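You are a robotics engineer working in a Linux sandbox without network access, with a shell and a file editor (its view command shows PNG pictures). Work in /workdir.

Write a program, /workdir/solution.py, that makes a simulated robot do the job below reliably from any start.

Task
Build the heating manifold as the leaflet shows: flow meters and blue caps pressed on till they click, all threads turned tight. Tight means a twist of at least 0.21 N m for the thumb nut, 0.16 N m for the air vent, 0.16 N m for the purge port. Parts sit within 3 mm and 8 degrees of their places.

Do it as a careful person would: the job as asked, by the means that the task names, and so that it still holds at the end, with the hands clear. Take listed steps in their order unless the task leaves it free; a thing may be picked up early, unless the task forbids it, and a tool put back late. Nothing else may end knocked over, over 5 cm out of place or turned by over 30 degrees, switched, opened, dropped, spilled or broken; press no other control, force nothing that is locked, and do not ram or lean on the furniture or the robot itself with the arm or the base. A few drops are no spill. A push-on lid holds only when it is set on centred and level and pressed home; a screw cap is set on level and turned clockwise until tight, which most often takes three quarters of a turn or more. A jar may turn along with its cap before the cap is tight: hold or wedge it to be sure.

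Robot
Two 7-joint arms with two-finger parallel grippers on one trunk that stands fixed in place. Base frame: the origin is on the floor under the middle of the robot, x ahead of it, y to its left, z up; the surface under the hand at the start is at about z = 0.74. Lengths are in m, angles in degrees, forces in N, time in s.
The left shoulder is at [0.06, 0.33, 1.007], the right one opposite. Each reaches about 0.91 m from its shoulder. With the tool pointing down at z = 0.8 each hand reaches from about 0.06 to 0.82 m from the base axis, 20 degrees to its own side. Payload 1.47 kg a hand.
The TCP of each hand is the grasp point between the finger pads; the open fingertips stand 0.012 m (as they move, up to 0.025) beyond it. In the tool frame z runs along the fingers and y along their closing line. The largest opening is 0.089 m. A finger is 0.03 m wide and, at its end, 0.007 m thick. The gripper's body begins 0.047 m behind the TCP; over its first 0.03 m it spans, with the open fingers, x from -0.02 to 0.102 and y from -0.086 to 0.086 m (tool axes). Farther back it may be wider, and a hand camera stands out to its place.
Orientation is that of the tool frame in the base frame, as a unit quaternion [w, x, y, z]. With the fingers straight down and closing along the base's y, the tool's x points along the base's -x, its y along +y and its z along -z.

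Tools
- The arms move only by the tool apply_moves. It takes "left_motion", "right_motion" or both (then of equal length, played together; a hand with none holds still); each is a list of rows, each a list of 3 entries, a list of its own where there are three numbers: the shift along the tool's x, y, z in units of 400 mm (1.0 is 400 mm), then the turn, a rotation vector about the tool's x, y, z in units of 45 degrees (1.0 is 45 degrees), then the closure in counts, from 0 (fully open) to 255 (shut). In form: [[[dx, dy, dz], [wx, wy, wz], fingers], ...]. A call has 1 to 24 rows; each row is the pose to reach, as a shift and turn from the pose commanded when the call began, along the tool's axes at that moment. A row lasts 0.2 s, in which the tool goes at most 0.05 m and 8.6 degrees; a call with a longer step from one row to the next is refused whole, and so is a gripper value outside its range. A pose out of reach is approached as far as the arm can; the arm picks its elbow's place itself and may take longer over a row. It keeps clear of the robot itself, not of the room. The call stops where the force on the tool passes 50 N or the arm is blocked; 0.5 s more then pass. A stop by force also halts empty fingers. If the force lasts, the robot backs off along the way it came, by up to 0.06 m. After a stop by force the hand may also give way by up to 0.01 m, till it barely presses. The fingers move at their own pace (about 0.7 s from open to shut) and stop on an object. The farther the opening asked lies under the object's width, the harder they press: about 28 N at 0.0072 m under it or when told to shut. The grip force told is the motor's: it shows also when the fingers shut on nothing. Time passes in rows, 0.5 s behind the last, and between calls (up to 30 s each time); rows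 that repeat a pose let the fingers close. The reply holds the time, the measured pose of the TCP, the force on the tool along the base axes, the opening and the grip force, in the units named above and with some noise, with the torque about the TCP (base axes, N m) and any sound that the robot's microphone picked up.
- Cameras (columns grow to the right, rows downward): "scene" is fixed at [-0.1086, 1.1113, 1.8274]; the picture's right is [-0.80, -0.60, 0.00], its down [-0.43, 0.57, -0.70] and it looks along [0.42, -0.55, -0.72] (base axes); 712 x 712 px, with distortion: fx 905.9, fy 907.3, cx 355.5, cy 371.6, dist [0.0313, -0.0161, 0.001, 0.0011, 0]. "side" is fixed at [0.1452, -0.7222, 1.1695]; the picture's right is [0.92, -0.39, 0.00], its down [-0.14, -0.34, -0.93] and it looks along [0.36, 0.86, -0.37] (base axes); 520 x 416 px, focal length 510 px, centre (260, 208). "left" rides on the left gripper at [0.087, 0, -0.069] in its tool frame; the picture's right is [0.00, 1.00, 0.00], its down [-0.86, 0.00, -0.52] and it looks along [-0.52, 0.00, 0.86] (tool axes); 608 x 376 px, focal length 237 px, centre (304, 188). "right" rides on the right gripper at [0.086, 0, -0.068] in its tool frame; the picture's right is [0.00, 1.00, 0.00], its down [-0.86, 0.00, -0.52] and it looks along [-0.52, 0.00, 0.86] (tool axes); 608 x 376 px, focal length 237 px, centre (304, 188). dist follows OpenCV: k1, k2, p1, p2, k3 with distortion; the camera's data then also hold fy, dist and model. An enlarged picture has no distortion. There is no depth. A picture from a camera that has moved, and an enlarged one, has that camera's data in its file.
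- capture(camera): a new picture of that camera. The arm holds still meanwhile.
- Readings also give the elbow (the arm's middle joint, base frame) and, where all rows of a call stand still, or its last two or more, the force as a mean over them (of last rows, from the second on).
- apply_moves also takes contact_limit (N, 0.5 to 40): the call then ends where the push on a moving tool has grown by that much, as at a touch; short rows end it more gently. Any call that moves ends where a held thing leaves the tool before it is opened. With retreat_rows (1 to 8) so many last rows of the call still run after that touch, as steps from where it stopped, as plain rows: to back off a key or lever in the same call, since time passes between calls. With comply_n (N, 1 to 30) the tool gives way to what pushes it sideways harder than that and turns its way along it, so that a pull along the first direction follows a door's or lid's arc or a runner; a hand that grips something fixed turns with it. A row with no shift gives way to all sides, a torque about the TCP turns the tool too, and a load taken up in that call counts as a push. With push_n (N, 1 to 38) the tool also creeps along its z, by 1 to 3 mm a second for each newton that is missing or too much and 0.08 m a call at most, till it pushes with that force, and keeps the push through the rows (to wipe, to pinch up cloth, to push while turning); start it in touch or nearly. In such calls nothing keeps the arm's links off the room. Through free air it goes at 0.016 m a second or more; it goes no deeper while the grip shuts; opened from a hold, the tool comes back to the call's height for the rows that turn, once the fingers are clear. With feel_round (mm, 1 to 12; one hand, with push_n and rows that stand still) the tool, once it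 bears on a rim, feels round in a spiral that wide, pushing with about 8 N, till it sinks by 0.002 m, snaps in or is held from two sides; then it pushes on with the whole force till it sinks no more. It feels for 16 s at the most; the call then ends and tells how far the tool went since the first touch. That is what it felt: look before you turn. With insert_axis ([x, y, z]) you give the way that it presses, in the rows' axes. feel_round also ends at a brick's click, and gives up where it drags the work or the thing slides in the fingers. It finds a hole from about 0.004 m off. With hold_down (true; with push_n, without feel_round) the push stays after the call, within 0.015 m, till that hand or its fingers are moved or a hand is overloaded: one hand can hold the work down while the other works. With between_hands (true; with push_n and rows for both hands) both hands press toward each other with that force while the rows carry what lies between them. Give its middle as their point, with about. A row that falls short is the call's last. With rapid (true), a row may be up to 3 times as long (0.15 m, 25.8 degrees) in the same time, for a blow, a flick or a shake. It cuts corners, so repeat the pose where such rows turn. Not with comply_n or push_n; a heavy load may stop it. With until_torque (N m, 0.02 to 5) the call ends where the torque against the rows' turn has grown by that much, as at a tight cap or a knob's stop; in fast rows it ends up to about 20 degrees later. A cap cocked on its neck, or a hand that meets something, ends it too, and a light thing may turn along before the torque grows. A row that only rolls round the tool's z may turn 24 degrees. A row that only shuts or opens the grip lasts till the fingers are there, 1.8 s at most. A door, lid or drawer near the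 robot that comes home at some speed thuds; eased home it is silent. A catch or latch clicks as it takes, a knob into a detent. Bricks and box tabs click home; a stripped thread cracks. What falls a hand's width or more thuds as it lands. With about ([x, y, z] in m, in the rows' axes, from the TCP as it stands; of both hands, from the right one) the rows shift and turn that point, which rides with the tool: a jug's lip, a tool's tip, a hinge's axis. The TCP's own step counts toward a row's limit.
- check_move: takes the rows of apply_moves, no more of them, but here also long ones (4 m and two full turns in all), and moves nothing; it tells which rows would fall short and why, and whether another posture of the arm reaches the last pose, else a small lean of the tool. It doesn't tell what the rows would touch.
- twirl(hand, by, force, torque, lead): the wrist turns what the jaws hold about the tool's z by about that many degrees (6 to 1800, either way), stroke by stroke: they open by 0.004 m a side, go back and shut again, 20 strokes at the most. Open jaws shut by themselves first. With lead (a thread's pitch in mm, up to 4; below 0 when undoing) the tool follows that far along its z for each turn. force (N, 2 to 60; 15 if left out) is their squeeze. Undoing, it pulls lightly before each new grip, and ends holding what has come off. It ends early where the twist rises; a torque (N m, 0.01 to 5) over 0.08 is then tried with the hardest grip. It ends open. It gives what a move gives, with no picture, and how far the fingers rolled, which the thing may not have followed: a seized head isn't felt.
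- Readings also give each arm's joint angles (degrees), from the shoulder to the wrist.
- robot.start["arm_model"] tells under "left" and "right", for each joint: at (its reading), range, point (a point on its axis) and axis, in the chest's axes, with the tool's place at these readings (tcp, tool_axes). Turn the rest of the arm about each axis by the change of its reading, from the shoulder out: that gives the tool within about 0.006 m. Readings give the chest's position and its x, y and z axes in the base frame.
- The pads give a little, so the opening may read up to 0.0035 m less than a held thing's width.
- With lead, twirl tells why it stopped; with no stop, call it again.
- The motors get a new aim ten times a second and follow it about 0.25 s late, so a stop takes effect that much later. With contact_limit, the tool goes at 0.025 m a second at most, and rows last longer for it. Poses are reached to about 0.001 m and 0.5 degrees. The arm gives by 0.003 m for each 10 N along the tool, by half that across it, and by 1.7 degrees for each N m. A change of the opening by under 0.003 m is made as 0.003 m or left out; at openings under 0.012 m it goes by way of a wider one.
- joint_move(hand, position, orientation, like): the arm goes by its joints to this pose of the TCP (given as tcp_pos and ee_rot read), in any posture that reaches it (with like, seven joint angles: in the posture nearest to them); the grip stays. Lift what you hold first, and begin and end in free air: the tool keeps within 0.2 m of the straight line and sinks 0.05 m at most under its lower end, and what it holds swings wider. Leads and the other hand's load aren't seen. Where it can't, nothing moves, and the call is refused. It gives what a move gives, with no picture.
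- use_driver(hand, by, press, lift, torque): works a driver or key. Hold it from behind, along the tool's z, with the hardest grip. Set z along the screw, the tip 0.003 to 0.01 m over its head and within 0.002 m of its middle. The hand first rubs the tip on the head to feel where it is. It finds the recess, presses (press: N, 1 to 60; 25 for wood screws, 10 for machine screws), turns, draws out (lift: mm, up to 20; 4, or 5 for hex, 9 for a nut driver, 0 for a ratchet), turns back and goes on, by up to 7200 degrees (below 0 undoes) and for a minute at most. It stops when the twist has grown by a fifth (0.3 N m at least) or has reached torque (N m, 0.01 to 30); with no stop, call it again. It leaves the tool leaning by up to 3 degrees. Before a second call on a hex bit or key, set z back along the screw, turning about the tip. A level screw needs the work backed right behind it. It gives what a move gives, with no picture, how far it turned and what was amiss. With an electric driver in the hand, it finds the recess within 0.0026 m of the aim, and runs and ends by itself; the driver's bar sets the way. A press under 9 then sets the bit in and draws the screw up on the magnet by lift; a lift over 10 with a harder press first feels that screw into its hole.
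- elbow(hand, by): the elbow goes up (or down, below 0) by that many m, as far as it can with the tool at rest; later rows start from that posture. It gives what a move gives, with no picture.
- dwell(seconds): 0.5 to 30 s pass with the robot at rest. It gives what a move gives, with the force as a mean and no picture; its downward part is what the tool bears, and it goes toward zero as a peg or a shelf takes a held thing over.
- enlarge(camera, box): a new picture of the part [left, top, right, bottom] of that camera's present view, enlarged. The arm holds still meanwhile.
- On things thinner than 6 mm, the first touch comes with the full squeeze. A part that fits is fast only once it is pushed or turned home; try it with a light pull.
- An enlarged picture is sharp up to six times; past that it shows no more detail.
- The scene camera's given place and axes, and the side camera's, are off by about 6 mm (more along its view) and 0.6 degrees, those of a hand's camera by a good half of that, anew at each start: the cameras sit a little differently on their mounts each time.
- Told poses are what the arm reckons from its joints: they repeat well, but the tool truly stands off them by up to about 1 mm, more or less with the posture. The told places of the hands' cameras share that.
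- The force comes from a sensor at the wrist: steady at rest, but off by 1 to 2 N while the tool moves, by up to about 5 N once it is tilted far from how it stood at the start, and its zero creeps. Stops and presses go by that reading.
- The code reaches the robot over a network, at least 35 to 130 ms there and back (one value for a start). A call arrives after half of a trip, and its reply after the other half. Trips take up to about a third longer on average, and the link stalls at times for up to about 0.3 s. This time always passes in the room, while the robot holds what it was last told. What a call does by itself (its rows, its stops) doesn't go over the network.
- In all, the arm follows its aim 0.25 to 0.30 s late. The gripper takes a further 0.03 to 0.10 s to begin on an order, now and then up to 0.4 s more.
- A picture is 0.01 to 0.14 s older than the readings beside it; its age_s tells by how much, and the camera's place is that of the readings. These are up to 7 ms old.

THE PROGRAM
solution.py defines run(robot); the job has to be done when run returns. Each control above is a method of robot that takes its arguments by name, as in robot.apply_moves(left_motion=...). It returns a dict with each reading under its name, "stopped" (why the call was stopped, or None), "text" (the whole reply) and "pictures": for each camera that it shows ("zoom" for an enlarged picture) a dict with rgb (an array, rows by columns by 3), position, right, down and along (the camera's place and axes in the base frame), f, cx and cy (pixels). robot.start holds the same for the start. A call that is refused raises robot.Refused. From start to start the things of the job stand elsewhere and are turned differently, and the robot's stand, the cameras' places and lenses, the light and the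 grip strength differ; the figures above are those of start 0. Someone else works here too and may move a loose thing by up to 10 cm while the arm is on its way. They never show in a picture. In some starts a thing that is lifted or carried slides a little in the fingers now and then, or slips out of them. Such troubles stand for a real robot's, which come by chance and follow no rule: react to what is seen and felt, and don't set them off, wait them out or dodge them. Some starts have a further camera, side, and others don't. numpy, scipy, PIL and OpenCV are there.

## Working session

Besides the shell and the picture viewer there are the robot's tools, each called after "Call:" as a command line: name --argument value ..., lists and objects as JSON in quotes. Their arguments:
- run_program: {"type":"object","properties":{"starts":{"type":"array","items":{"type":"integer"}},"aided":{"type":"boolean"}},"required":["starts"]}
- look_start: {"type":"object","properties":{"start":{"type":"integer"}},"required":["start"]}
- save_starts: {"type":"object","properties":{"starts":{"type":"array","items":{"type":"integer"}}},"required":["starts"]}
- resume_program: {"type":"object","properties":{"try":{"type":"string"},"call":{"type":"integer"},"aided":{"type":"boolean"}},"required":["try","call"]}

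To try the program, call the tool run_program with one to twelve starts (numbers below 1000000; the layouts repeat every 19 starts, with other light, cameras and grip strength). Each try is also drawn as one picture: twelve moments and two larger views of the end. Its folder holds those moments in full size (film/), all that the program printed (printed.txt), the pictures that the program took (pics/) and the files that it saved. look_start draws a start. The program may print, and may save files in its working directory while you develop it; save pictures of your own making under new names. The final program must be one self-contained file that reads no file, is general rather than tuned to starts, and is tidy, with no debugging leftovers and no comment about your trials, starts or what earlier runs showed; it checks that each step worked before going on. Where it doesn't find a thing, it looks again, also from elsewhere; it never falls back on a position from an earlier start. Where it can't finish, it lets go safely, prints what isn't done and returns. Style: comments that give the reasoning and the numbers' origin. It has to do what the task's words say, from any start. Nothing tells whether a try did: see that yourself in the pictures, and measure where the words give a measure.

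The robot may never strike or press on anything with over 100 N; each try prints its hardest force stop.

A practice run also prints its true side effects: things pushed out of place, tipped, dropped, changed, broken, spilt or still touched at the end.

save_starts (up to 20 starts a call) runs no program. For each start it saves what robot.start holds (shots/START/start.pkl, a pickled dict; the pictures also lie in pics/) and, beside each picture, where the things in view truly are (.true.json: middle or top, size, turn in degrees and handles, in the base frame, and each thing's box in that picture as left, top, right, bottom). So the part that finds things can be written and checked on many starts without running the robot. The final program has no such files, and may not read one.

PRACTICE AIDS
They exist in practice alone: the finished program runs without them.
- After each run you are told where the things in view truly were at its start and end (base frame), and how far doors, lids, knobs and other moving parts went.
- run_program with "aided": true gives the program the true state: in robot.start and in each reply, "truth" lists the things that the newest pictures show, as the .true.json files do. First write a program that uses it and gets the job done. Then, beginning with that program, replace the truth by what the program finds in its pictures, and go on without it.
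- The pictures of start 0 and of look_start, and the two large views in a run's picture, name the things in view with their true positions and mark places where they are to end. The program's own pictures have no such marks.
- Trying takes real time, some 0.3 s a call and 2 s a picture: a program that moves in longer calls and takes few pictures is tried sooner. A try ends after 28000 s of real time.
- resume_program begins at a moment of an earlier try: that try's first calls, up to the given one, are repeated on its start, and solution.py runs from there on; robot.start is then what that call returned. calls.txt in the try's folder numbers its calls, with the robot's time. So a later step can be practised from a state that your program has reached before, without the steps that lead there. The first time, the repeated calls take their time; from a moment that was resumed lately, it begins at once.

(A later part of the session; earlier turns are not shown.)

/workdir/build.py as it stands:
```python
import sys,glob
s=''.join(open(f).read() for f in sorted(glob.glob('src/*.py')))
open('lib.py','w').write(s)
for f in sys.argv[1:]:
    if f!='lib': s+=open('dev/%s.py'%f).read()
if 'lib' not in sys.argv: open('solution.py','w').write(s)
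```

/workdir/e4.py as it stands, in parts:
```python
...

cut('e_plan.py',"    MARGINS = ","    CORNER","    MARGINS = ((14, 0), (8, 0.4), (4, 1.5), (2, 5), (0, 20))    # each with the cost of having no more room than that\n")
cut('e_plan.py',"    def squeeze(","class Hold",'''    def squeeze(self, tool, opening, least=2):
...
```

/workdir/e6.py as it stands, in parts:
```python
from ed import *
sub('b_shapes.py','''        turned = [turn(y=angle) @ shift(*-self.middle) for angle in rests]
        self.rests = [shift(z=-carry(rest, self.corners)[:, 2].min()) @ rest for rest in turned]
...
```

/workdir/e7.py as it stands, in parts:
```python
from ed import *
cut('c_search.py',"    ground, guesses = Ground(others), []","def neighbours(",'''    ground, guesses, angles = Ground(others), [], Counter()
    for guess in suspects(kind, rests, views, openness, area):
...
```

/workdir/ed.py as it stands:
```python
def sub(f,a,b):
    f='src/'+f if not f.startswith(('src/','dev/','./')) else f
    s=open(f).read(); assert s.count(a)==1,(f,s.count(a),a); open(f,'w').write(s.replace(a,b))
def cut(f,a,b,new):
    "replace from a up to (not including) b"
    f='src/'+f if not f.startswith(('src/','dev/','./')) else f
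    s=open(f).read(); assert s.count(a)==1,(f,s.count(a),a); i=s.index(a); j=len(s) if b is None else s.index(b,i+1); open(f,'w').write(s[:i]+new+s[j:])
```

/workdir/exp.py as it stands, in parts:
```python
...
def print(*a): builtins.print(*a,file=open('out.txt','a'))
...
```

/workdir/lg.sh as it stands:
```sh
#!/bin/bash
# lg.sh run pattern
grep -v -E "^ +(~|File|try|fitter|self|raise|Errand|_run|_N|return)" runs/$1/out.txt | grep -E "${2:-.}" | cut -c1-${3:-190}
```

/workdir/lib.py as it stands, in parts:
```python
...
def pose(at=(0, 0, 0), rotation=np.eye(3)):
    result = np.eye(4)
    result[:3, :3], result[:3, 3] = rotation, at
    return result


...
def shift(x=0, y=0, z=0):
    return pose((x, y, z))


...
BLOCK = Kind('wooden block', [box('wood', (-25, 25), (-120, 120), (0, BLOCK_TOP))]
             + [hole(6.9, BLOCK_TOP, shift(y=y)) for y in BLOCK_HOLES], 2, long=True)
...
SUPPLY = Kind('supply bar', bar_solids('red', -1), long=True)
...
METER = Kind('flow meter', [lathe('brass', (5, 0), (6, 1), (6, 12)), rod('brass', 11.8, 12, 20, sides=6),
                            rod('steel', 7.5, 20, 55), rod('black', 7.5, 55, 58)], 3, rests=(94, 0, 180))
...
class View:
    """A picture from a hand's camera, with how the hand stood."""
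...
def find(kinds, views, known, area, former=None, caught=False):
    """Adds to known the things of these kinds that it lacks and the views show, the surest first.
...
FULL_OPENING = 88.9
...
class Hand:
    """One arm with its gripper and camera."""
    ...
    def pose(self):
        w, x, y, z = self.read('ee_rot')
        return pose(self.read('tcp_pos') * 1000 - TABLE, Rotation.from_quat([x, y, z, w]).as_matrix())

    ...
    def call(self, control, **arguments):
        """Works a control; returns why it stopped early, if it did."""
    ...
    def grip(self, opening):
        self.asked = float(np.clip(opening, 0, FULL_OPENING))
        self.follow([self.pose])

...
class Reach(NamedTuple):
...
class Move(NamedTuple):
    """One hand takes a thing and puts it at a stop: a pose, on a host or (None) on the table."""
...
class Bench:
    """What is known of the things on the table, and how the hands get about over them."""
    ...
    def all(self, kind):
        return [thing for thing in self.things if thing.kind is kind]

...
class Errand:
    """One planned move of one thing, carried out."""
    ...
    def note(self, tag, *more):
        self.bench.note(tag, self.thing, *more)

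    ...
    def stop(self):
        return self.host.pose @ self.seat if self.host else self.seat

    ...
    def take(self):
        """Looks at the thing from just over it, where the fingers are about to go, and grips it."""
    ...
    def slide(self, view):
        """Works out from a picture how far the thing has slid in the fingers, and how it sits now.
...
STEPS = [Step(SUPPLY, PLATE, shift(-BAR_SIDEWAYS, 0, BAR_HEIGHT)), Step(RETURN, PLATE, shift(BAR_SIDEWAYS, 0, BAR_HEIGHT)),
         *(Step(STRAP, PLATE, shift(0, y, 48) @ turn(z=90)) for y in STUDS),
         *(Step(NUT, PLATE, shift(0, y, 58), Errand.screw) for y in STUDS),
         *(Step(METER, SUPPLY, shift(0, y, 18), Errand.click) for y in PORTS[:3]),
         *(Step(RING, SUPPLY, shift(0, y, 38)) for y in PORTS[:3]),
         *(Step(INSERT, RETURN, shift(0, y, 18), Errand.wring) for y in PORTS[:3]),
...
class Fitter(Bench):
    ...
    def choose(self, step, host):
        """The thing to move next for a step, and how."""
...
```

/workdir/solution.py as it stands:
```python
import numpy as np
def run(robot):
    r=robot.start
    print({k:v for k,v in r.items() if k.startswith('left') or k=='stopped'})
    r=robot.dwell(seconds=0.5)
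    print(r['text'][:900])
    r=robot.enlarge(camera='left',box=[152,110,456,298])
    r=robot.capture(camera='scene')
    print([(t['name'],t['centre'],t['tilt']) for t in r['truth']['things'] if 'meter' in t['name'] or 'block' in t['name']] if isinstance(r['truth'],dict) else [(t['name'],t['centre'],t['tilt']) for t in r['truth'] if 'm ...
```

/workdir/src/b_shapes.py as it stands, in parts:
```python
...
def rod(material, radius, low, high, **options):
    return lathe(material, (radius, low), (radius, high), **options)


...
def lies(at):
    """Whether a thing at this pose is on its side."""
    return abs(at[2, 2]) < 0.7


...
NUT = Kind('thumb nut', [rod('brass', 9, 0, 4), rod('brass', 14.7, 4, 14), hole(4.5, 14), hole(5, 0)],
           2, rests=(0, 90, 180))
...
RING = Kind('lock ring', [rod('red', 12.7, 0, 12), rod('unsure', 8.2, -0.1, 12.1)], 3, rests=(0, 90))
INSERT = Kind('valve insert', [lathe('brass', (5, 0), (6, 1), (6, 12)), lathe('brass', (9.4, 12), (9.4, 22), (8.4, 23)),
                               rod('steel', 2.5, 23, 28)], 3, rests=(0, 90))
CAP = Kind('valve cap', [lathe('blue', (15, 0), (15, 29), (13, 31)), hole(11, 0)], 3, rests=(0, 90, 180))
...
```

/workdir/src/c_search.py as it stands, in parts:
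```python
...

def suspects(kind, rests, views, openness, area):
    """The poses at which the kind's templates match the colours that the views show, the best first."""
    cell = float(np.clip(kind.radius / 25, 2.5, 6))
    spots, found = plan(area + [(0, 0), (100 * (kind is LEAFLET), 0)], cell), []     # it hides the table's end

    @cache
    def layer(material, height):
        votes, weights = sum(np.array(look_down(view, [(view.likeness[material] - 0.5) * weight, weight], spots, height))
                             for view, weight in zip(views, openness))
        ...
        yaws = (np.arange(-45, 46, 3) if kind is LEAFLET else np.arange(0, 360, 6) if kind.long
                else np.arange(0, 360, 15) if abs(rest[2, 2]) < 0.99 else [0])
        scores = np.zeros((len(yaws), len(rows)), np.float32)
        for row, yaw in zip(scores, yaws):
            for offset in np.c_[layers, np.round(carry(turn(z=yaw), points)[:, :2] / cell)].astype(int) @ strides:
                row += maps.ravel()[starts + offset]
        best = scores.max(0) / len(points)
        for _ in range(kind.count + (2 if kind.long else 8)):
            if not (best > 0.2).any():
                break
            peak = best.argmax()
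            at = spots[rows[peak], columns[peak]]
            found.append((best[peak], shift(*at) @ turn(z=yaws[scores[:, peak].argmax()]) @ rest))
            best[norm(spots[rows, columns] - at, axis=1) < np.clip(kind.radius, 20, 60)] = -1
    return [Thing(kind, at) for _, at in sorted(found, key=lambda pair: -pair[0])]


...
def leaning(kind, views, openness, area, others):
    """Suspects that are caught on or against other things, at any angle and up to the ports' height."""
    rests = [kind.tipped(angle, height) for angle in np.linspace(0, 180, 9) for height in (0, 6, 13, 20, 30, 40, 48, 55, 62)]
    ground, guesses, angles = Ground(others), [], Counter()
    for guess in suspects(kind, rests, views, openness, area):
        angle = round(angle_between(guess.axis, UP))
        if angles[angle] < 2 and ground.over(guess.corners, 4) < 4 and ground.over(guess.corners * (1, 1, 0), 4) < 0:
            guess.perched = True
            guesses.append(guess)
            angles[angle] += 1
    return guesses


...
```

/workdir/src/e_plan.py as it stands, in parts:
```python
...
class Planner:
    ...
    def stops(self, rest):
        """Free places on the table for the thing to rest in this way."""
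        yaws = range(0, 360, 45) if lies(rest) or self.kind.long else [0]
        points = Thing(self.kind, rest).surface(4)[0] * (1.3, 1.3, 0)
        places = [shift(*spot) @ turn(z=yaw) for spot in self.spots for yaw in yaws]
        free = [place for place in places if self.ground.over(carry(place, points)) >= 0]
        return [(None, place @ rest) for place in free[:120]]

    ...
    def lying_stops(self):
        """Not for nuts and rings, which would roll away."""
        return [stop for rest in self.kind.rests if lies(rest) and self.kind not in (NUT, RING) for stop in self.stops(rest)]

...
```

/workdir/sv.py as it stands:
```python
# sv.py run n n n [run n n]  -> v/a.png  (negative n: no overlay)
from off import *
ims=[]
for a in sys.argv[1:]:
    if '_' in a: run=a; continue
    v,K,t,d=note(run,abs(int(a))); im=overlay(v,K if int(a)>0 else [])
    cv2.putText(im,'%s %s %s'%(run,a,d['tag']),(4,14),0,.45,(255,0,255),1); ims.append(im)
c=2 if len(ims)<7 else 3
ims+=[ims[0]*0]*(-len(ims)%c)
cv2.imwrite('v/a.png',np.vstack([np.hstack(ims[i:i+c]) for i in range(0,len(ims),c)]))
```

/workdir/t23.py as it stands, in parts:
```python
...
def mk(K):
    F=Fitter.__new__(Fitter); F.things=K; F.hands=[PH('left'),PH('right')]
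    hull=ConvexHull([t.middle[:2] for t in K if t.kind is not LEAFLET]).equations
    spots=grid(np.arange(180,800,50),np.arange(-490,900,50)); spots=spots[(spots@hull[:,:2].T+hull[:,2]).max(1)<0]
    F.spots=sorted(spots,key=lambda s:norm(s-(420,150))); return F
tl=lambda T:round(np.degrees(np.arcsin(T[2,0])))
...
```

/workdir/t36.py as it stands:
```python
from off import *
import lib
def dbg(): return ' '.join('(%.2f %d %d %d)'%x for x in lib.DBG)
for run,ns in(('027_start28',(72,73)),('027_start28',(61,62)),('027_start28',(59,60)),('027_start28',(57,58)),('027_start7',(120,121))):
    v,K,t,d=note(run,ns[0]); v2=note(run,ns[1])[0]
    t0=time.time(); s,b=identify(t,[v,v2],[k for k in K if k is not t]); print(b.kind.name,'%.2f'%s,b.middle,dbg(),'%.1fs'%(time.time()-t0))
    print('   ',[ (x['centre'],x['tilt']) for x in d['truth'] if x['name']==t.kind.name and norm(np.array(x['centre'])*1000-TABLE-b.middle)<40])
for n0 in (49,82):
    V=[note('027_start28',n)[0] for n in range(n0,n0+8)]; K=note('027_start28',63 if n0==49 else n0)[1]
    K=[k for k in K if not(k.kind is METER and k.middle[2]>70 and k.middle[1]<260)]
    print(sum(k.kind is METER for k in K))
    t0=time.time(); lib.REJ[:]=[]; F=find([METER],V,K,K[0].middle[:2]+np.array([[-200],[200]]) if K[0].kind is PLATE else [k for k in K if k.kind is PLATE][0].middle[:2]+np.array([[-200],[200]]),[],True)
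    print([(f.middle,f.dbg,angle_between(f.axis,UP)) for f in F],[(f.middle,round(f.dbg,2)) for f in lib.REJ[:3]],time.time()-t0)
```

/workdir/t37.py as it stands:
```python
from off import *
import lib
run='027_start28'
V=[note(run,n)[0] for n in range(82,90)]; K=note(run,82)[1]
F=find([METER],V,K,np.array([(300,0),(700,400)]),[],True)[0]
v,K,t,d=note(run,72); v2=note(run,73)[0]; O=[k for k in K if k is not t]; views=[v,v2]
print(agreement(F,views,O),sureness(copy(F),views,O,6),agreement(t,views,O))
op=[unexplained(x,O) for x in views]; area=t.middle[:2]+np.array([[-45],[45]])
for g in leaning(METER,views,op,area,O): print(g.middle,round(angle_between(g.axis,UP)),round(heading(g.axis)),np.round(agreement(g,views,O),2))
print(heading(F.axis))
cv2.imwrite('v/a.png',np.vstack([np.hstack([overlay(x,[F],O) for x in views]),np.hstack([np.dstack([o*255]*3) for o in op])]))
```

View /workdir/v/a.png

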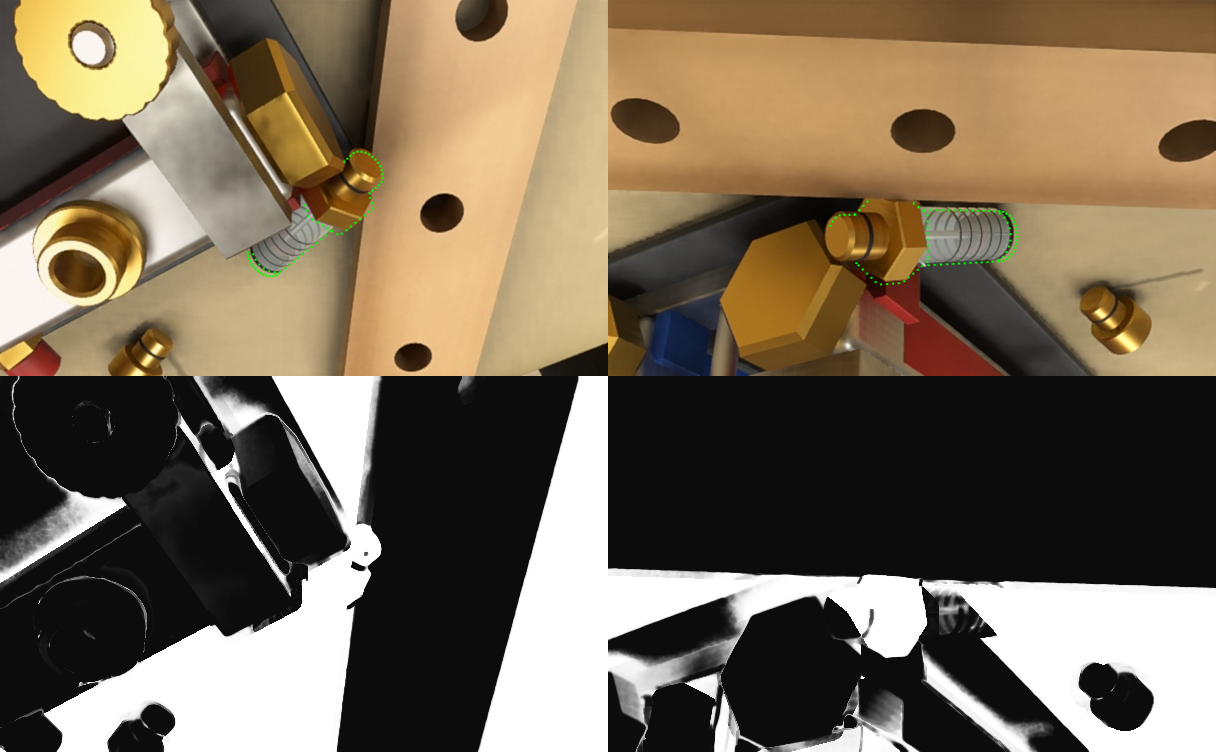

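```bash
cd /workdir && cat > e8.py <<'EOF'
from ed import *
sub('c_search.py',"def suspects(kind, rests, views, openness, area):","def suspects(kind, rests, views, openness, area, least=0.2):")
sub('c_search.py',"            if not (best > 0.2).any():","            if not (best > least).any():")
sub('c_search.py',"    for guess in suspects(kind, rests, views, openness, area):\n        angle","    for guess in suspects(kind, rests, views, openness, area, 0.05):\n        angle")
EOF
python3 e8.py && python3 t37.py 2>/dev/null; python3 t36.py
```

```text
(np.float64(0.6858998266096143), np.float64(1.7876689233003917)) 0.6201415477848284 (np.float64(0.5383711838055418), np.float64(1.151763974376391))
[483.67 122.69  35.  ] 180 0 [0.43 1.79]
[481.17 122.69  29.  ] 180 0 [0.43 1.66]
[461.17 137.69  17.97] 112 105 [0.59 1.85]
[458.67 147.69  10.22] 90 105 [0.51 1.45]
[461.17 135.19  23.97] 112 90 [0.46 1.89]
[468.67 135.19  25.76] 135 135 [0.46 1.76]
[421.17  95.19  49.  ] 0 0 [0.06 1.91]
[456.17  92.69  25.76] 135 -75 [0.09 1.58]
[503.67  92.69  24.01] 45 90 [0.1  1.47]
[451.17  97.69  29.64] 158 -90 [0.1  1.63]
[468.67 117.69  42.  ] 0 0 [0.14 1.84]
[491.17 160.19  10.22] 90 45 [0.62 0.18]
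[501.17 127.69  29.64] 158 0 [0.26 1.32]
[416.17 155.19  48.69] 22 -15 [0.02 1.01]
113.96538168263491
flow meter 0.55 [464.29 141.06  17.73] (0.55 113 115 1) (0.39 94 103 0) (0.33 103 105 1) (0.32 115 100 1) 1.4s
    [([0.464, 0.142, 0.757], 112)]
valve insert 0.56 [437.13 233.12   9.32] (0.56 90 114 0) (0.56 90 114 0) (0.29 90 -72 0) (0.16 174 -65 1) 1.4s
    [([0.437, 0.234, 0.75], 73)]
valve insert 0.68 [657.17  94.06   9.32] (0.68 90 84 0) (0.67 90 84 0) (0.32 90 -111 0) 0.7s
    [([0.658, 0.095, 0.75], 90)]
valve cap 0.69 [353.24  15.72  15.52] (0.69 0 61 0) (0.69 0 56 0) (0.41 180 -131 0) (0.35 90 -26 0) 0.9s
    []
purge port 0.55 [ 248.38 -245.65   12.99] (0.55 90 -4 0) (0.55 90 -4 0) (0.14 90 -176 0) (0.06 0 39 0) 1.0s
    []
2
[(array([463.55, 142.03,  18.46]), np.float64(0.5472135513904564), np.float64(112.12359768479419))] [] 4.482316732406616
2
[(array([463.73, 141.49,  18.6 ]), np.float64(0.547561401538855), np.float64(112.63281462633839))] [(array([503.64, 261.98,  97.77]), np.float64(0.13))] 4.605608224868774
```

```bash
cd /workdir && cat t23.py | head -40; cat > e9.py <<'EOF'
from ed import *
sub('b_shapes.py',"rod('steel', 2.5, 23, 28)], 3, rests=(0, 90))","rod('steel', 2.5, 23, 28)], 3, rests=(0, 90, 74))")
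sub('e_plan.py',"""        return [stop for rest in self.kind.rests if lies(rest) and self.kind not in (NUT, RING) for stop in self.stops(rest)]""",
"""        rests = [rest for rest in self.kind.rests if lies(rest) and self.kind not in (NUT, RING)]
        return self.stops(rests[0]) if rests else []""")
EOF
python3 e9.py; cat runs/028_start28/pics/430_zoom.json | head -c 700
```

```text
from off import *
from multiprocessing import Pool
cv2.setNumThreads(1)
R=pickle.load(open('found.pkl','rb'))
class PH(Hand):
    def __init__(s,side): s.side=side; s.sign=1 if side=='left' else -1; s.shoulder=np.array(SHOULDERS[side]); s.spoilt=[]
def mk(K):
    F=Fitter.__new__(Fitter); F.things=K; F.hands=[PH('left'),PH('right')]
    hull=ConvexHull([t.middle[:2] for t in K if t.kind is not LEAFLET]).equations
    spots=grid(np.arange(180,800,50),np.arange(-490,900,50)); spots=spots[(spots@hull[:,:2].T+hull[:,2]).max(1)<0]
    F.spots=sorted(spots,key=lambda s:norm(s-(420,150))); return F
tl=lambda T:round(np.degrees(np.arcsin(T[2,0])))
def do(F,step):
    host=F.all(step.host)[0]; s=''; n=0; odd=False
    for it in range(6):
        try: t,m=F.choose(step,host)
        except Trouble: return s+' NONE',n,True
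        n+=1; s+=' %s%s%s(%d/%d w%d %.0f+%.0f)'%('' if t.kind is step.kind else t.kind.name,m.hand.side[0],'P' if m.host is host else 'B' if m.host else 'T',tl(m.take.tool),tl(m.give.tool),m.width,m.take.cost,m.give.cost)
        t.pose=m.stop; t.host=m.host; t.perched=False; t.moves+=1; odd|=m.take.cost>4 or m.give.cost>4
        if m.host is host: t.step=step; break
    return s,n,odd
def one(k):
    F=mk([Thing(NAME[n],p) for n,p in R[k][0]]); out=[]; N=0; t0=time.time()
    for t in F.things: t.perched=t.corners[:,2].min()>3
    for step in STEPS:
        s,n,odd=do(F,step); N+=n
        if odd or n>2: out.append(step.kind.name.split()[-1]+s)
        if 'NONE' in s: break
    print(k,N,'%.0fs'%(time.time()-t0),' | '.join(out),flush=True)
if __name__=='__main__': Pool(2).map(one,list(map(int,sys.argv[1:])) or range(19),1)
{"position": [0.5663, -0.1513, 0.8919], "right": [-0.7043, -0.7099, -0.0023], "down": [-0.6092, 0.6028, 0.5153], "along": [-0.3644, 0.3643, -0.857], "f": 474.6, "cx": 304.0, "cy": 156.0, "age_s": 0.11}
```

```bash
cd /workdir && cat > t38.py <<'EOF'
from t23 import *
import lib
def note_(self,tag,thing,views,*a): print('   ',tag,*[round(x,2) if isinstance(x,float) else x for x in a])
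Bench.note=note_
def errand(K,t,v,take):
    F=mk(K); h=v.hand; e=Errand.__new__(Errand); e.bench,e.thing,e.kind,e.hand,e.host=F,t,t.kind,h,K[0]
    h.at=h.pose[:3,3]; e.move=Move(0,h,Reach(0,take,0),None,0,None,None); return e
v,K,t,d=note('027_start28',48)
j=json.load(open('runs/028_start28/pics/430_zoom.json')); j['rgb']=cv2.imread('runs/028_start28/pics/430_zoom.png')[:,:,::-1]
h=v.hand; h.pose=pose((504.2,-90,82),Rotation.from_quat([0.925,-.381,.001,0]).as_matrix()); h.opening=14.7
v=View(j,h); t.pose=shift(z=29.5)@t.pose; e=errand(K,t,v,h.pose); t0=time.time(); print(e.held_depth,e.slide(v),time.time()-t0)
run='027_start28'
V=[note(run,n)[0] for n in range(82,90)]; K=note(run,82)[1]
T=find([METER],V,K,np.array([(300,0),(700,400)]),[],True)[0]
F=mk(K)
for k in K:
    if k.host and k.host.kind is not BLOCK: k.step=True
t0=time.time()
try:
    t,m=F.choose(STEPS[7],F.all(SUPPLY)[0]); print(t.kind.name,t.middle,m.cost,m.width,tl(m.take.tool),m.stop[:3,3],time.time()-t0)
except Trouble as e: print(e,time.time()-t0)
EOF
python3 t38.py
```

```text
    hold 0.85 28.34 -1.0 28.3:0.35 28.4:0.35 28.2:0.35 28.3:0.35
36.50661087217051 28.344244173912507 0.3437769412994385
there is no way to get at the flow meter 0.9725854396820068
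```

```bash
cd /workdir && cat > dev/drop.py <<'EOF'


# ---- development: lets go of the load in mid-carry now and then
_RNG=[None]; _ARM=[None]; _P=0.25; _MAX=7; _DONE=[0]
_pick=Errand.pick_up
def _pick2(self):
    if _RNG[0] is None: _RNG[0]=np.random.default_rng(int(abs(self.bench.things[0].pose[:2,3]).sum()))
    _pick(self)
    _ARM[0]=_RNG[0].random() if _RNG[0].random()<_P and _DONE[0]<_MAX else None
Errand.pick_up=_pick2
_follow=Hand.follow
def _follow2(self,poses,**o):
    if _ARM[0] is None or not self.load: return _follow(self,poses,**o)
    k=max(int(_ARM[0]*(len(poses)-1)),1); _ARM[0]=None; _DONE[0]+=1
    poses=list(poses)+[poses[-1]]*4
    if k>18:
        _follow(self,poses[:k-10]); poses=poses[k-10:]; k=10
    rows=self.rows(self.pose,poses[:k+2]+[poses[k+1]]*2); R=list(rows.values())[0]
    for r in R[k-1:k+2]: r[2]=255*(1-(self.opening+8)/FULL_OPENING)
    say('DROP',self.load.kind.name,k,len(poses)-4,(poses[k-1]@self.in_hand)[:3,3])
    self.call('apply_moves',**rows); self.grip(0); self.grip(0)
    say('  still held?',self.opening); return 'dropped'
Hand.follow=_follow2
EOF
python3 build.py trace drop && python3 -c "import solution" && rm -f out.txt
```

```text
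(no output)
```

Call:
run_program --starts '[40,42,43,1]' --aided true

```text
start 40: the program ran to its end; ended at 3033 s after 1441 calls; force stops 0; side effects: none; picture: runs/029_start40/film.png
truly, at the start (base frame, m): back plate middle [0.48, 0.091, 0.777], turned -90.0 degrees; supply bar middle [0.451, 0.323, 0.764], turned 0.0 degrees; return bar middle [0.441, -0.145, 0.764], turned -8.0 degrees; clamp strap middle [0.337, 0.205, 0.745], turned 146.0 degrees; clamp strap middle [0.317, 0.066, 0.745], turned 162.0 degrees; lock ring middle [0.423, 0.544, 0.746], turned -87.0 degrees; valve insert middle [0.676, -0.275, 0.754], turned 101.0 degrees; lock ring middle [0.438, 0.622, 0.746], turned 123.0 degrees; valve insert middle [0.295, -0.029, 0.754], turned -171.0 degrees; lock ring middle [0.374, 0.508, 0.746], turned 117.0 degrees; valve insert middle [0.385, -0.373, 0.754], turned -40.0 degrees; thumb nut middle [0.602, 0.121, 0.747], turned -162.0 degrees; thumb nut middle [0.646, -0.193, 0.747], turned 150.0 degrees; flow meter middle [0.464, 0.482, 0.749], turned -28.0 degrees; valve cap middle [0.287, -0.36, 0.756], turned -71.0 degrees; flow meter middle [0.592, 0.393, 0.749], turned -1.0 degrees
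truly, at the end (base frame, m): back plate middle [0.478, 0.092, 0.777], turned -89.0 degrees; supply bar middle [0.429, 0.101, 0.778], turned -90.0 degrees; return bar middle [0.528, 0.101, 0.778], turned -89.0 degrees; clamp strap middle [0.48, -0.03, 0.793], turned 90.0 degrees; clamp strap middle [0.477, 0.213, 0.793], turned -89.0 degrees; lock ring middle [0.436, 0.172, 0.816], turned -177.0 degrees; valve insert middle [0.52, 0.072, 0.804], turned -148.0 degrees; lock ring middle [0.437, 0.073, 0.816], turned 33.0 degrees; valve insert middle [0.519, 0.172, 0.804], turned -117.0 degrees; lock ring middle [0.437, 0.122, 0.816], turned 11.0 degrees; thumb nut middle [0.477, 0.214, 0.805], turned 172.0 degrees; thumb nut middle [0.48, -0.03, 0.805], turned 155.0 degrees; flow meter middle [0.437, 0.072, 0.819], turned 45.0 degrees; valve cap middle [0.521, 0.072, 0.809], turned 16.0 degrees; flow meter middle [0.436, 0.122, 0.819], turned -59.0 degrees; valve cap middle [0.52, 0.122, 0.809], turned 87.0 degrees
Looking again: the clamp strap slipped out of the right hand.
Looking again: the flow meter slipped out of the left hand.
Looking again: the flow meter slipped out of the left hand.
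Looking again: the flow meter slipped out of the left hand.
Looking again: the flow meter slipped out of the left hand.
Looking again: the flow meter slipped out of the left hand.
Looking again: the lock ring slipped out of the left hand.
Looking again: the valve insert slipped out of the right hand.
Looking again: the purge port slipped out of the right hand.
The manifold is built.

start 42: the program ran to its end; ended at 1242 s after 713 calls; force stops 0; side effects: none; picture: runs/029_start42/film.png
truly, at the start (base frame, m): back plate middle [0.515, 0.195, 0.777], turned -90.0 degrees; supply bar middle [0.483, 0.408, 0.764], turned -4.0 degrees; return bar middle [0.549, -0.035, 0.764], turned -2.0 degrees; clamp strap middle [0.361, 0.287, 0.745], turned 35.0 degrees; clamp strap middle [0.395, 0.079, 0.745], turned 5.0 degrees; lock ring middle [0.548, 0.623, 0.746], turned 109.0 degrees; valve insert middle [0.358, -0.073, 0.754], turned -151.0 degrees; lock ring middle [0.419, 0.588, 0.746], turned 59.0 degrees; valve insert middle [0.473, -0.213, 0.754], turned 68.0 degrees; lock ring middle [0.57, 0.712, 0.746], turned -33.0 degrees; valve insert middle [0.694, 0.153, 0.754], turned 53.0 degrees; thumb nut middle [0.646, 0.521, 0.747], turned 9.0 degrees; thumb nut middle [0.657, 0.206, 0.747], turned -76.0 degrees; flow meter middle [0.321, 0.54, 0.749], turned 123.0 degrees; valve cap middle [0.669, -0.11, 0.756], turned -41.0 degrees; flow meter middle [0.577, 0.477, 0.749], turned -6.0 degrees
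truly, at the end (base frame, m): back plate middle [0.515, 0.195, 0.777], turned -90.0 degrees; supply bar middle [0.465, 0.203, 0.778], turned -90.0 degrees; return bar middle [0.565, 0.204, 0.778], turned -90.0 degrees; clamp strap middle [0.415, 0.314, 0.772], turned 122.0 degrees; clamp strap middle [0.515, 0.317, 0.793], turned 90.0 degrees; lock ring middle [0.548, 0.623, 0.746], turned 109.0 degrees; valve insert middle [0.358, -0.073, 0.754], turned -151.0 degrees; lock ring middle [0.419, 0.588, 0.746], turned 59.0 degrees; valve insert middle [0.473, -0.213, 0.754], turned 68.0 degrees; lock ring middle [0.57, 0.712, 0.746], turned -33.0 degrees; valve insert middle [0.694, 0.153, 0.754], turned 53.0 degrees; thumb nut middle [0.646, 0.521, 0.747], turned 9.0 degrees; thumb nut middle [0.657, 0.206, 0.747], turned -76.0 degrees; flow meter middle [0.321, 0.54, 0.749], turned 123.0 degrees; valve cap middle [0.669, -0.11, 0.756], turned -41.0 degrees; flow meter middle [0.577, 0.477, 0.749], turned -6.0 degrees
Looking again: the clamp strap slipped out of the left hand.
Looking again: the clamp strap is not where it was.
Looking again: the clamp strap is not between the fingers, which shut to 8 mm.
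Looking again: the clamp strap is not where it was.
Looking again: the clamp strap is not where it was.
Looking again: the clamp strap is not where it was.
Looking again: no clamp strap is in sight.
Looking again: no clamp strap is in sight.
Looking again: no clamp strap is in sight.
Looking again: no clamp strap is in sight.
Looking again: no clamp strap is in sight.
Looking again: no clamp strap is in sight.
Looking again: no clamp strap is in sight.
Looking again: no clamp strap is in sight.
Looking again: no clamp strap is in sight.
Looking again: no clamp strap is in sight.
Looking again: no clamp strap is in sight.
Looking again: no clamp strap is in sight.
Not fitted: clamp strap, thumb nut, thumb nut, flow meter, flow meter, flow meter, lock ring, lock ring, lock ring, valve insert, valve insert, valve insert, valve cap, valve cap, valve cap, purge port, air vent

start 43: the program ran to its end; ended at 698 s after 443 calls; force stops 0; side effects: none; picture: runs/029_start43/film.png
truly, at the start (base frame, m): back plate middle [0.474, 0.242, 0.777], turned -91.0 degrees; supply bar middle [0.512, 0.488, 0.764], turned 179.0 degrees; return bar middle [0.428, 0.009, 0.764], turned 5.0 degrees; clamp strap middle [0.324, 0.306, 0.745], turned -41.0 degrees; clamp strap middle [0.335, 0.135, 0.745], turned -33.0 degrees; lock ring middle [0.443, 0.426, 0.746], turned -4.0 degrees; valve insert middle [0.401, -0.184, 0.754], turned 12.0 degrees; lock ring middle [0.373, 0.747, 0.746], turned -24.0 degrees; valve insert middle [0.617, 0.158, 0.754], turned -98.0 degrees; lock ring middle [0.553, 0.679, 0.746], turned 173.0 degrees; valve insert middle [0.358, -0.254, 0.754], turned -174.0 degrees; thumb nut middle [0.622, 0.363, 0.747], turned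 5.0 degrees; thumb nut middle [0.648, 0.201, 0.747], turned 174.0 degrees; flow meter middle [0.532, 0.782, 0.749], turned -173.0 degrees; valve cap middle [0.624, -0.03, 0.756], turned -168.0 degrees; flow meter middle [0.387, 0.669, 0.749], turned 29.0 degrees
truly, at the end (base frame, m): back plate middle [0.474, 0.242, 0.777], turned -91.0 degrees; supply bar middle [0.512, 0.488, 0.764], turned 179.0 degrees; return bar middle [0.428, 0.009, 0.764], turned 5.0 degrees; clamp strap middle [0.324, 0.306, 0.745], turned -41.0 degrees; clamp strap middle [0.335, 0.135, 0.745], turned -33.0 degrees; lock ring middle [0.443, 0.426, 0.746], turned -4.0 degrees; valve insert middle [0.401, -0.184, 0.754], turned 12.0 degrees; lock ring middle [0.373, 0.747, 0.746], turned -24.0 degrees; valve insert middle [0.617, 0.158, 0.754], turned -98.0 degrees; lock ring middle [0.553, 0.679, 0.746], turned 173.0 degrees; valve insert middle [0.358, -0.254, 0.754], turned -174.0 degrees; thumb nut middle [0.622, 0.363, 0.747], turned 5.0 degrees; thumb nut middle [0.648, 0.201, 0.747], turned 174.0 degrees; flow meter middle [0.532, 0.782, 0.749], turned -173.0 degrees; valve cap middle [0.624, -0.03, 0.756], turned -168.0 degrees; flow meter middle [0.387, 0.669, 0.749], turned 29.0 degrees
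Looking again: the back plate is not in sight.
Looking again: the back plate is not in sight.
Looking again: the back plate is not in sight.
Looking again: the back plate is not in sight.
Looking again: the back plate is not in sight.
Looking again: the back plate is not in sight.
Looking again: the back plate is not in sight.
Looking again: the back plate is not in sight.
Looking again: the back plate is not in sight.
Looking again: the back plate is not in sight.
Looking again: the back plate is not in sight.
Looking again: the back plate is not in sight.
Not fitted: supply bar, return bar, clamp strap, clamp strap, thumb nut, thumb nut, flow meter, flow meter, flow meter, lock ring, lock ring, lock ring, valve insert, valve insert, valve insert, valve cap, valve cap, valve cap, purge port, air vent

start 1: the program ran to its end; ended at 702 s after 422 calls; force stops 0; side effects: none; picture: runs/029_start1/film.png
truly, at the start (base frame, m): back plate middle [0.404, 0.171, 0.777], turned -94.0 degrees; supply bar middle [0.456, 0.397, 0.764], turned 0.0 degrees; return bar middle [0.398, -0.053, 0.764], turned 4.0 degrees; clamp strap middle [0.245, 0.327, 0.745], turned 167.0 degrees; clamp strap middle [0.254, 0.145, 0.745], turned -14.0 degrees; lock ring middle [0.632, 0.629, 0.746], turned -114.0 degrees; valve insert middle [0.506, -0.222, 0.754], turned 6.0 degrees; lock ring middle [0.232, 0.464, 0.746], turned -172.0 degrees; valve insert middle [0.595, 0.101, 0.754], turned -151.0 degrees; lock ring middle [0.399, 0.595, 0.746], turned -47.0 degrees; valve insert middle [0.262, -0.206, 0.754], turned 130.0 degrees; thumb nut middle [0.567, 0.181, 0.747], turned 62.0 degrees; thumb nut middle [0.565, 0.293, 0.747], turned -155.0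 degrees; flow meter middle [0.646, 0.488, 0.749], turned -140.0 degrees; valve cap middle [0.579, -0.139, 0.756], turned -165.0 degrees; flow meter middle [0.285, 0.634, 0.749], turned -85.0 degrees
truly, at the end (base frame, m): back plate middle [0.361, 0.089, 0.777], turned -72.0 degrees; supply bar middle [0.445, 0.391, 0.766], turned -12.0 degrees; return bar middle [0.573, 0.551, 0.764], turned 90.0 degrees; clamp strap middle [0.231, 0.331, 0.745], turned -176.0 degrees; clamp strap middle [0.239, 0.139, 0.745], turned 2.0 degrees; lock ring middle [0.632, 0.629, 0.746], turned -114.0 degrees; valve insert middle [0.506, -0.222, 0.754], turned 6.0 degrees; lock ring middle [0.232, 0.464, 0.746], turned -172.0 degrees; valve insert middle [0.595, 0.101, 0.754], turned -151.0 degrees; lock ring middle [0.399, 0.595, 0.746], turned -47.0 degrees; valve insert middle [0.262, -0.206, 0.754], turned 130.0 degrees; thumb nut middle [0.567, 0.181, 0.747], turned 62.0 degrees; thumb nut middle [0.566, 0.29, 0.747], turned -155.0 degrees; flow meter middle [0.646, 0.488, 0.749], turned -140.0 degrees; valve cap middle [0.579, -0.139, 0.756], turned -165.0 degrees; flow meter middle [0.285, 0.634, 0.749], turned -85.0 degrees
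Looking again: the back plate is not where it was.
Looking again: the supply bar slipped out of the left hand.
Looking again: the supply bar is not where it was.
Looking again: no supply bar is in sight.
Looking again: no supply bar is in sight.
Looking again: no supply bar is in sight.
Looking again: no supply bar is in sight.
Looking again: no supply bar is in sight.
Looking again: no supply bar is in sight.
Looking again: no supply bar is in sight.
Looking again: no supply bar is in sight.
Not fitted: supply bar, return bar, clamp strap, clamp strap, thumb nut, thumb nut, flow meter, flow meter, flow meter, lock ring, lock ring, lock ring, valve insert, valve insert, valve insert, valve cap, valve cap, valve cap, purge port, air vent
```

```bash
cd /workdir; ./lg.sh 029_start43 . 200 | head -12; python3 sv.py 029_start43 -3 -4 -5 13
```

```text
46 survey  n001 n010
46 found  5 0.54
73 review  n011 n018
73 gone 
101 review  n019 n026
101 gone 
101 TROUBLE  the back plate is not in sight
127 review  n027 n034
127 gone 
127 TROUBLE  the back plate is not in sight
158 review  n035 n042
158 gone 
```

View /workdir/v/a.png

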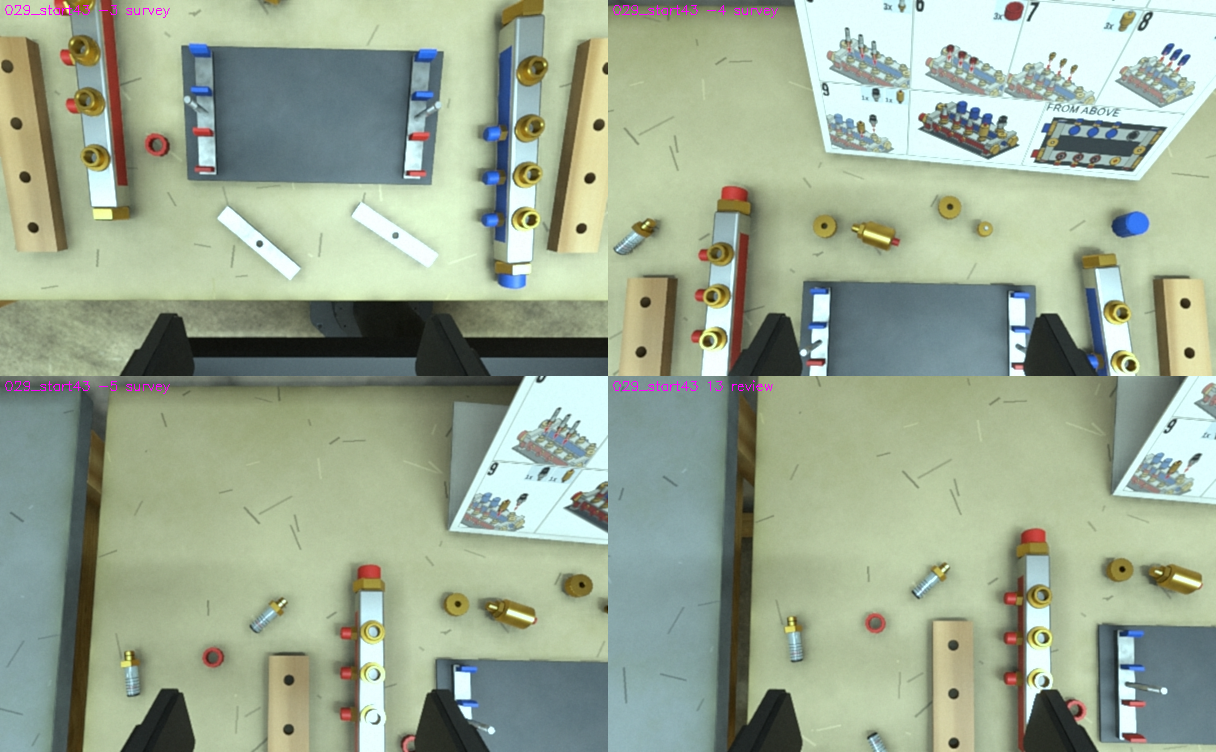

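Call:
save_starts --starts '[43,2000,2001,2002,2003,2004,2005,2006,2007,2008,2009,2010,2011,2012,2013,2014,2015,2016,2017,2018]'

```text
shots/43: start.pkl, pics/000_scene.true.json, pics/000_right.true.json, pics/000_left.true.json, pics/000_side.true.json
shots/2000: start.pkl, pics/000_scene.true.json, pics/000_right.true.json, pics/000_left.true.json, pics/000_side.true.json
shots/2001: start.pkl, pics/000_scene.true.json, pics/000_right.true.json, pics/000_left.true.json, pics/000_side.true.json
shots/2002: start.pkl, pics/000_scene.true.json, pics/000_right.true.json, pics/000_left.true.json, pics/000_side.true.json
shots/2003: start.pkl, pics/000_scene.true.json, pics/000_right.true.json, pics/000_left.true.json, pics/000_side.true.json
shots/2004: start.pkl, pics/000_scene.true.json, pics/000_right.true.json, pics/000_left.true.json, pics/000_side.true.json
shots/2005: start.pkl, pics/000_scene.true.json, pics/000_right.true.json, pics/000_left.true.json, pics/000_side.true.json
shots/2006: start.pkl, pics/000_scene.true.json, pics/000_right.true.json, pics/000_left.true.json, pics/000_side.true.json
shots/2007: start.pkl, pics/000_scene.true.json, pics/000_right.true.json, pics/000_left.true.json, pics/000_side.true.json
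shots/2008: start.pkl, pics/000_scene.true.json, pics/000_right.true.json, pics/000_left.true.json, pics/000_side.true.json
shots/2009: start.pkl, pics/000_scene.true.json, pics/000_right.true.json, pics/000_left.true.json, pics/000_side.true.json
shots/2010: start.pkl, pics/000_scene.true.json, pics/000_right.true.json, pics/000_left.true.json, pics/000_side.true.json
shots/2011: start.pkl, pics/000_scene.true.json, pics/000_right.true.json, pics/000_left.true.json, pics/000_side.true.json
shots/2012: start.pkl, pics/000_scene.true.json, pics/000_right.true.json, pics/000_left.true.json, pics/000_side.true.json
shots/2013: start.pkl, pics/000_scene.true.json, pics/000_right.true.json, pics/000_left.true.json, pics/000_side.true.json
shots/2014: start.pkl, pics/000_scene.true.json, pics/000_right.true.json, pics/000_left.true.json, pics/000_side.true.json
shots/2015: start.pkl, pics/000_scene.true.json, pics/000_right.true.json, pics/000_left.true.json, pics/000_side.true.json
shots/2016: start.pkl, pics/000_scene.true.json, pics/000_right.true.json, pics/000_left.true.json, pics/000_side.true.json
shots/2017: start.pkl, pics/000_scene.true.json, pics/000_right.true.json, pics/000_left.true.json, pics/000_side.true.json
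shots/2018: start.pkl, pics/000_scene.true.json, pics/000_right.true.json, pics/000_left.true.json, pics/000_side.true.json
```

Call:
save_starts --starts '[2019,2020,2021,2022,2023,2024,2025,2026,2027,2028,2029,2030,2031,2032,2033,2034,2035,2036,2037,2038]'

```text
shots/2019: start.pkl, pics/000_scene.true.json, pics/000_right.true.json, pics/000_left.true.json, pics/000_side.true.json
shots/2020: start.pkl, pics/000_scene.true.json, pics/000_right.true.json, pics/000_left.true.json, pics/000_side.true.json
shots/2021: start.pkl, pics/000_scene.true.json, pics/000_right.true.json, pics/000_left.true.json, pics/000_side.true.json
shots/2022: start.pkl, pics/000_scene.true.json, pics/000_right.true.json, pics/000_left.true.json, pics/000_side.true.json
shots/2023: start.pkl, pics/000_scene.true.json, pics/000_right.true.json, pics/000_left.true.json, pics/000_side.true.json
shots/2024: start.pkl, pics/000_scene.true.json, pics/000_right.true.json, pics/000_left.true.json, pics/000_side.true.json
shots/2025: start.pkl, pics/000_scene.true.json, pics/000_right.true.json, pics/000_left.true.json, pics/000_side.true.json
shots/2026: start.pkl, pics/000_scene.true.json, pics/000_right.true.json, pics/000_left.true.json, pics/000_side.true.json
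shots/2027: start.pkl, pics/000_scene.true.json, pics/000_right.true.json, pics/000_left.true.json, pics/000_side.true.json
shots/2028: start.pkl, pics/000_scene.true.json, pics/000_right.true.json, pics/000_left.true.json, pics/000_side.true.json
shots/2029: start.pkl, pics/000_scene.true.json, pics/000_right.true.json, pics/000_left.true.json, pics/000_side.true.json
shots/2030: start.pkl, pics/000_scene.true.json, pics/000_right.true.json, pics/000_left.true.json, pics/000_side.true.json
shots/2031: start.pkl, pics/000_scene.true.json, pics/000_right.true.json, pics/000_left.true.json, pics/000_side.true.json
shots/2032: start.pkl, pics/000_scene.true.json, pics/000_right.true.json, pics/000_left.true.json, pics/000_side.true.json
shots/2033: start.pkl, pics/000_scene.true.json, pics/000_right.true.json, pics/000_left.true.json, pics/000_side.true.json
shots/2034: start.pkl, pics/000_scene.true.json, pics/000_right.true.json, pics/000_left.true.json, pics/000_side.true.json
shots/2035: start.pkl, pics/000_scene.true.json, pics/000_right.true.json, pics/000_left.true.json, pics/000_side.true.json
shots/2036: start.pkl, pics/000_scene.true.json, pics/000_right.true.json, pics/000_left.true.json, pics/000_side.true.json
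shots/2037: start.pkl, pics/000_scene.true.json, pics/000_right.true.json, pics/000_left.true.json, pics/000_side.true.json
shots/2038: start.pkl, pics/000_scene.true.json, pics/000_right.true.json, pics/000_left.true.json, pics/000_side.true.json
```

Call:
save_starts --starts '[2039,2040,2041,2042,2043,2044,2045,2046,2047,2048,2049,2050,2051,2052,2053,2054,2055,2056,2057,2058]'

```text
shots/2039: start.pkl, pics/000_scene.true.json, pics/000_right.true.json, pics/000_left.true.json, pics/000_side.true.json
shots/2040: start.pkl, pics/000_scene.true.json, pics/000_right.true.json, pics/000_left.true.json, pics/000_side.true.json
shots/2041: start.pkl, pics/000_scene.true.json, pics/000_right.true.json, pics/000_left.true.json, pics/000_side.true.json
shots/2042: start.pkl, pics/000_scene.true.json, pics/000_right.true.json, pics/000_left.true.json, pics/000_side.true.json
shots/2043: start.pkl, pics/000_scene.true.json, pics/000_right.true.json, pics/000_left.true.json, pics/000_side.true.json
shots/2044: start.pkl, pics/000_scene.true.json, pics/000_right.true.json, pics/000_left.true.json, pics/000_side.true.json
shots/2045: start.pkl, pics/000_scene.true.json, pics/000_right.true.json, pics/000_left.true.json, pics/000_side.true.json
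shots/2046: start.pkl, pics/000_scene.true.json, pics/000_right.true.json, pics/000_left.true.json, pics/000_side.true.json
shots/2047: start.pkl, pics/000_scene.true.json, pics/000_right.true.json, pics/000_left.true.json, pics/000_side.true.json
shots/2048: start.pkl, pics/000_scene.true.json, pics/000_right.true.json, pics/000_left.true.json, pics/000_side.true.json
shots/2049: start.pkl, pics/000_scene.true.json, pics/000_right.true.json, pics/000_left.true.json, pics/000_side.true.json
shots/2050: start.pkl, pics/000_scene.true.json, pics/000_right.true.json, pics/000_left.true.json, pics/000_side.true.json
shots/2051: start.pkl, pics/000_scene.true.json, pics/000_right.true.json, pics/000_left.true.json, pics/000_side.true.json
shots/2052: start.pkl, pics/000_scene.true.json, pics/000_right.true.json, pics/000_left.true.json, pics/000_side.true.json
shots/2053: start.pkl, pics/000_scene.true.json, pics/000_right.true.json, pics/000_left.true.json, pics/000_side.true.json
shots/2054: start.pkl, pics/000_scene.true.json, pics/000_right.true.json, pics/000_left.true.json, pics/000_side.true.json
shots/2055: start.pkl, pics/000_scene.true.json, pics/000_right.true.json, pics/000_left.true.json, pics/000_side.true.json
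shots/2056: start.pkl, pics/000_scene.true.json, pics/000_right.true.json, pics/000_left.true.json, pics/000_side.true.json
shots/2057: start.pkl, pics/000_scene.true.json, pics/000_right.true.json, pics/000_left.true.json, pics/000_side.true.json
shots/2058: start.pkl, pics/000_scene.true.json, pics/000_right.true.json, pics/000_left.true.json, pics/000_side.true.json
```

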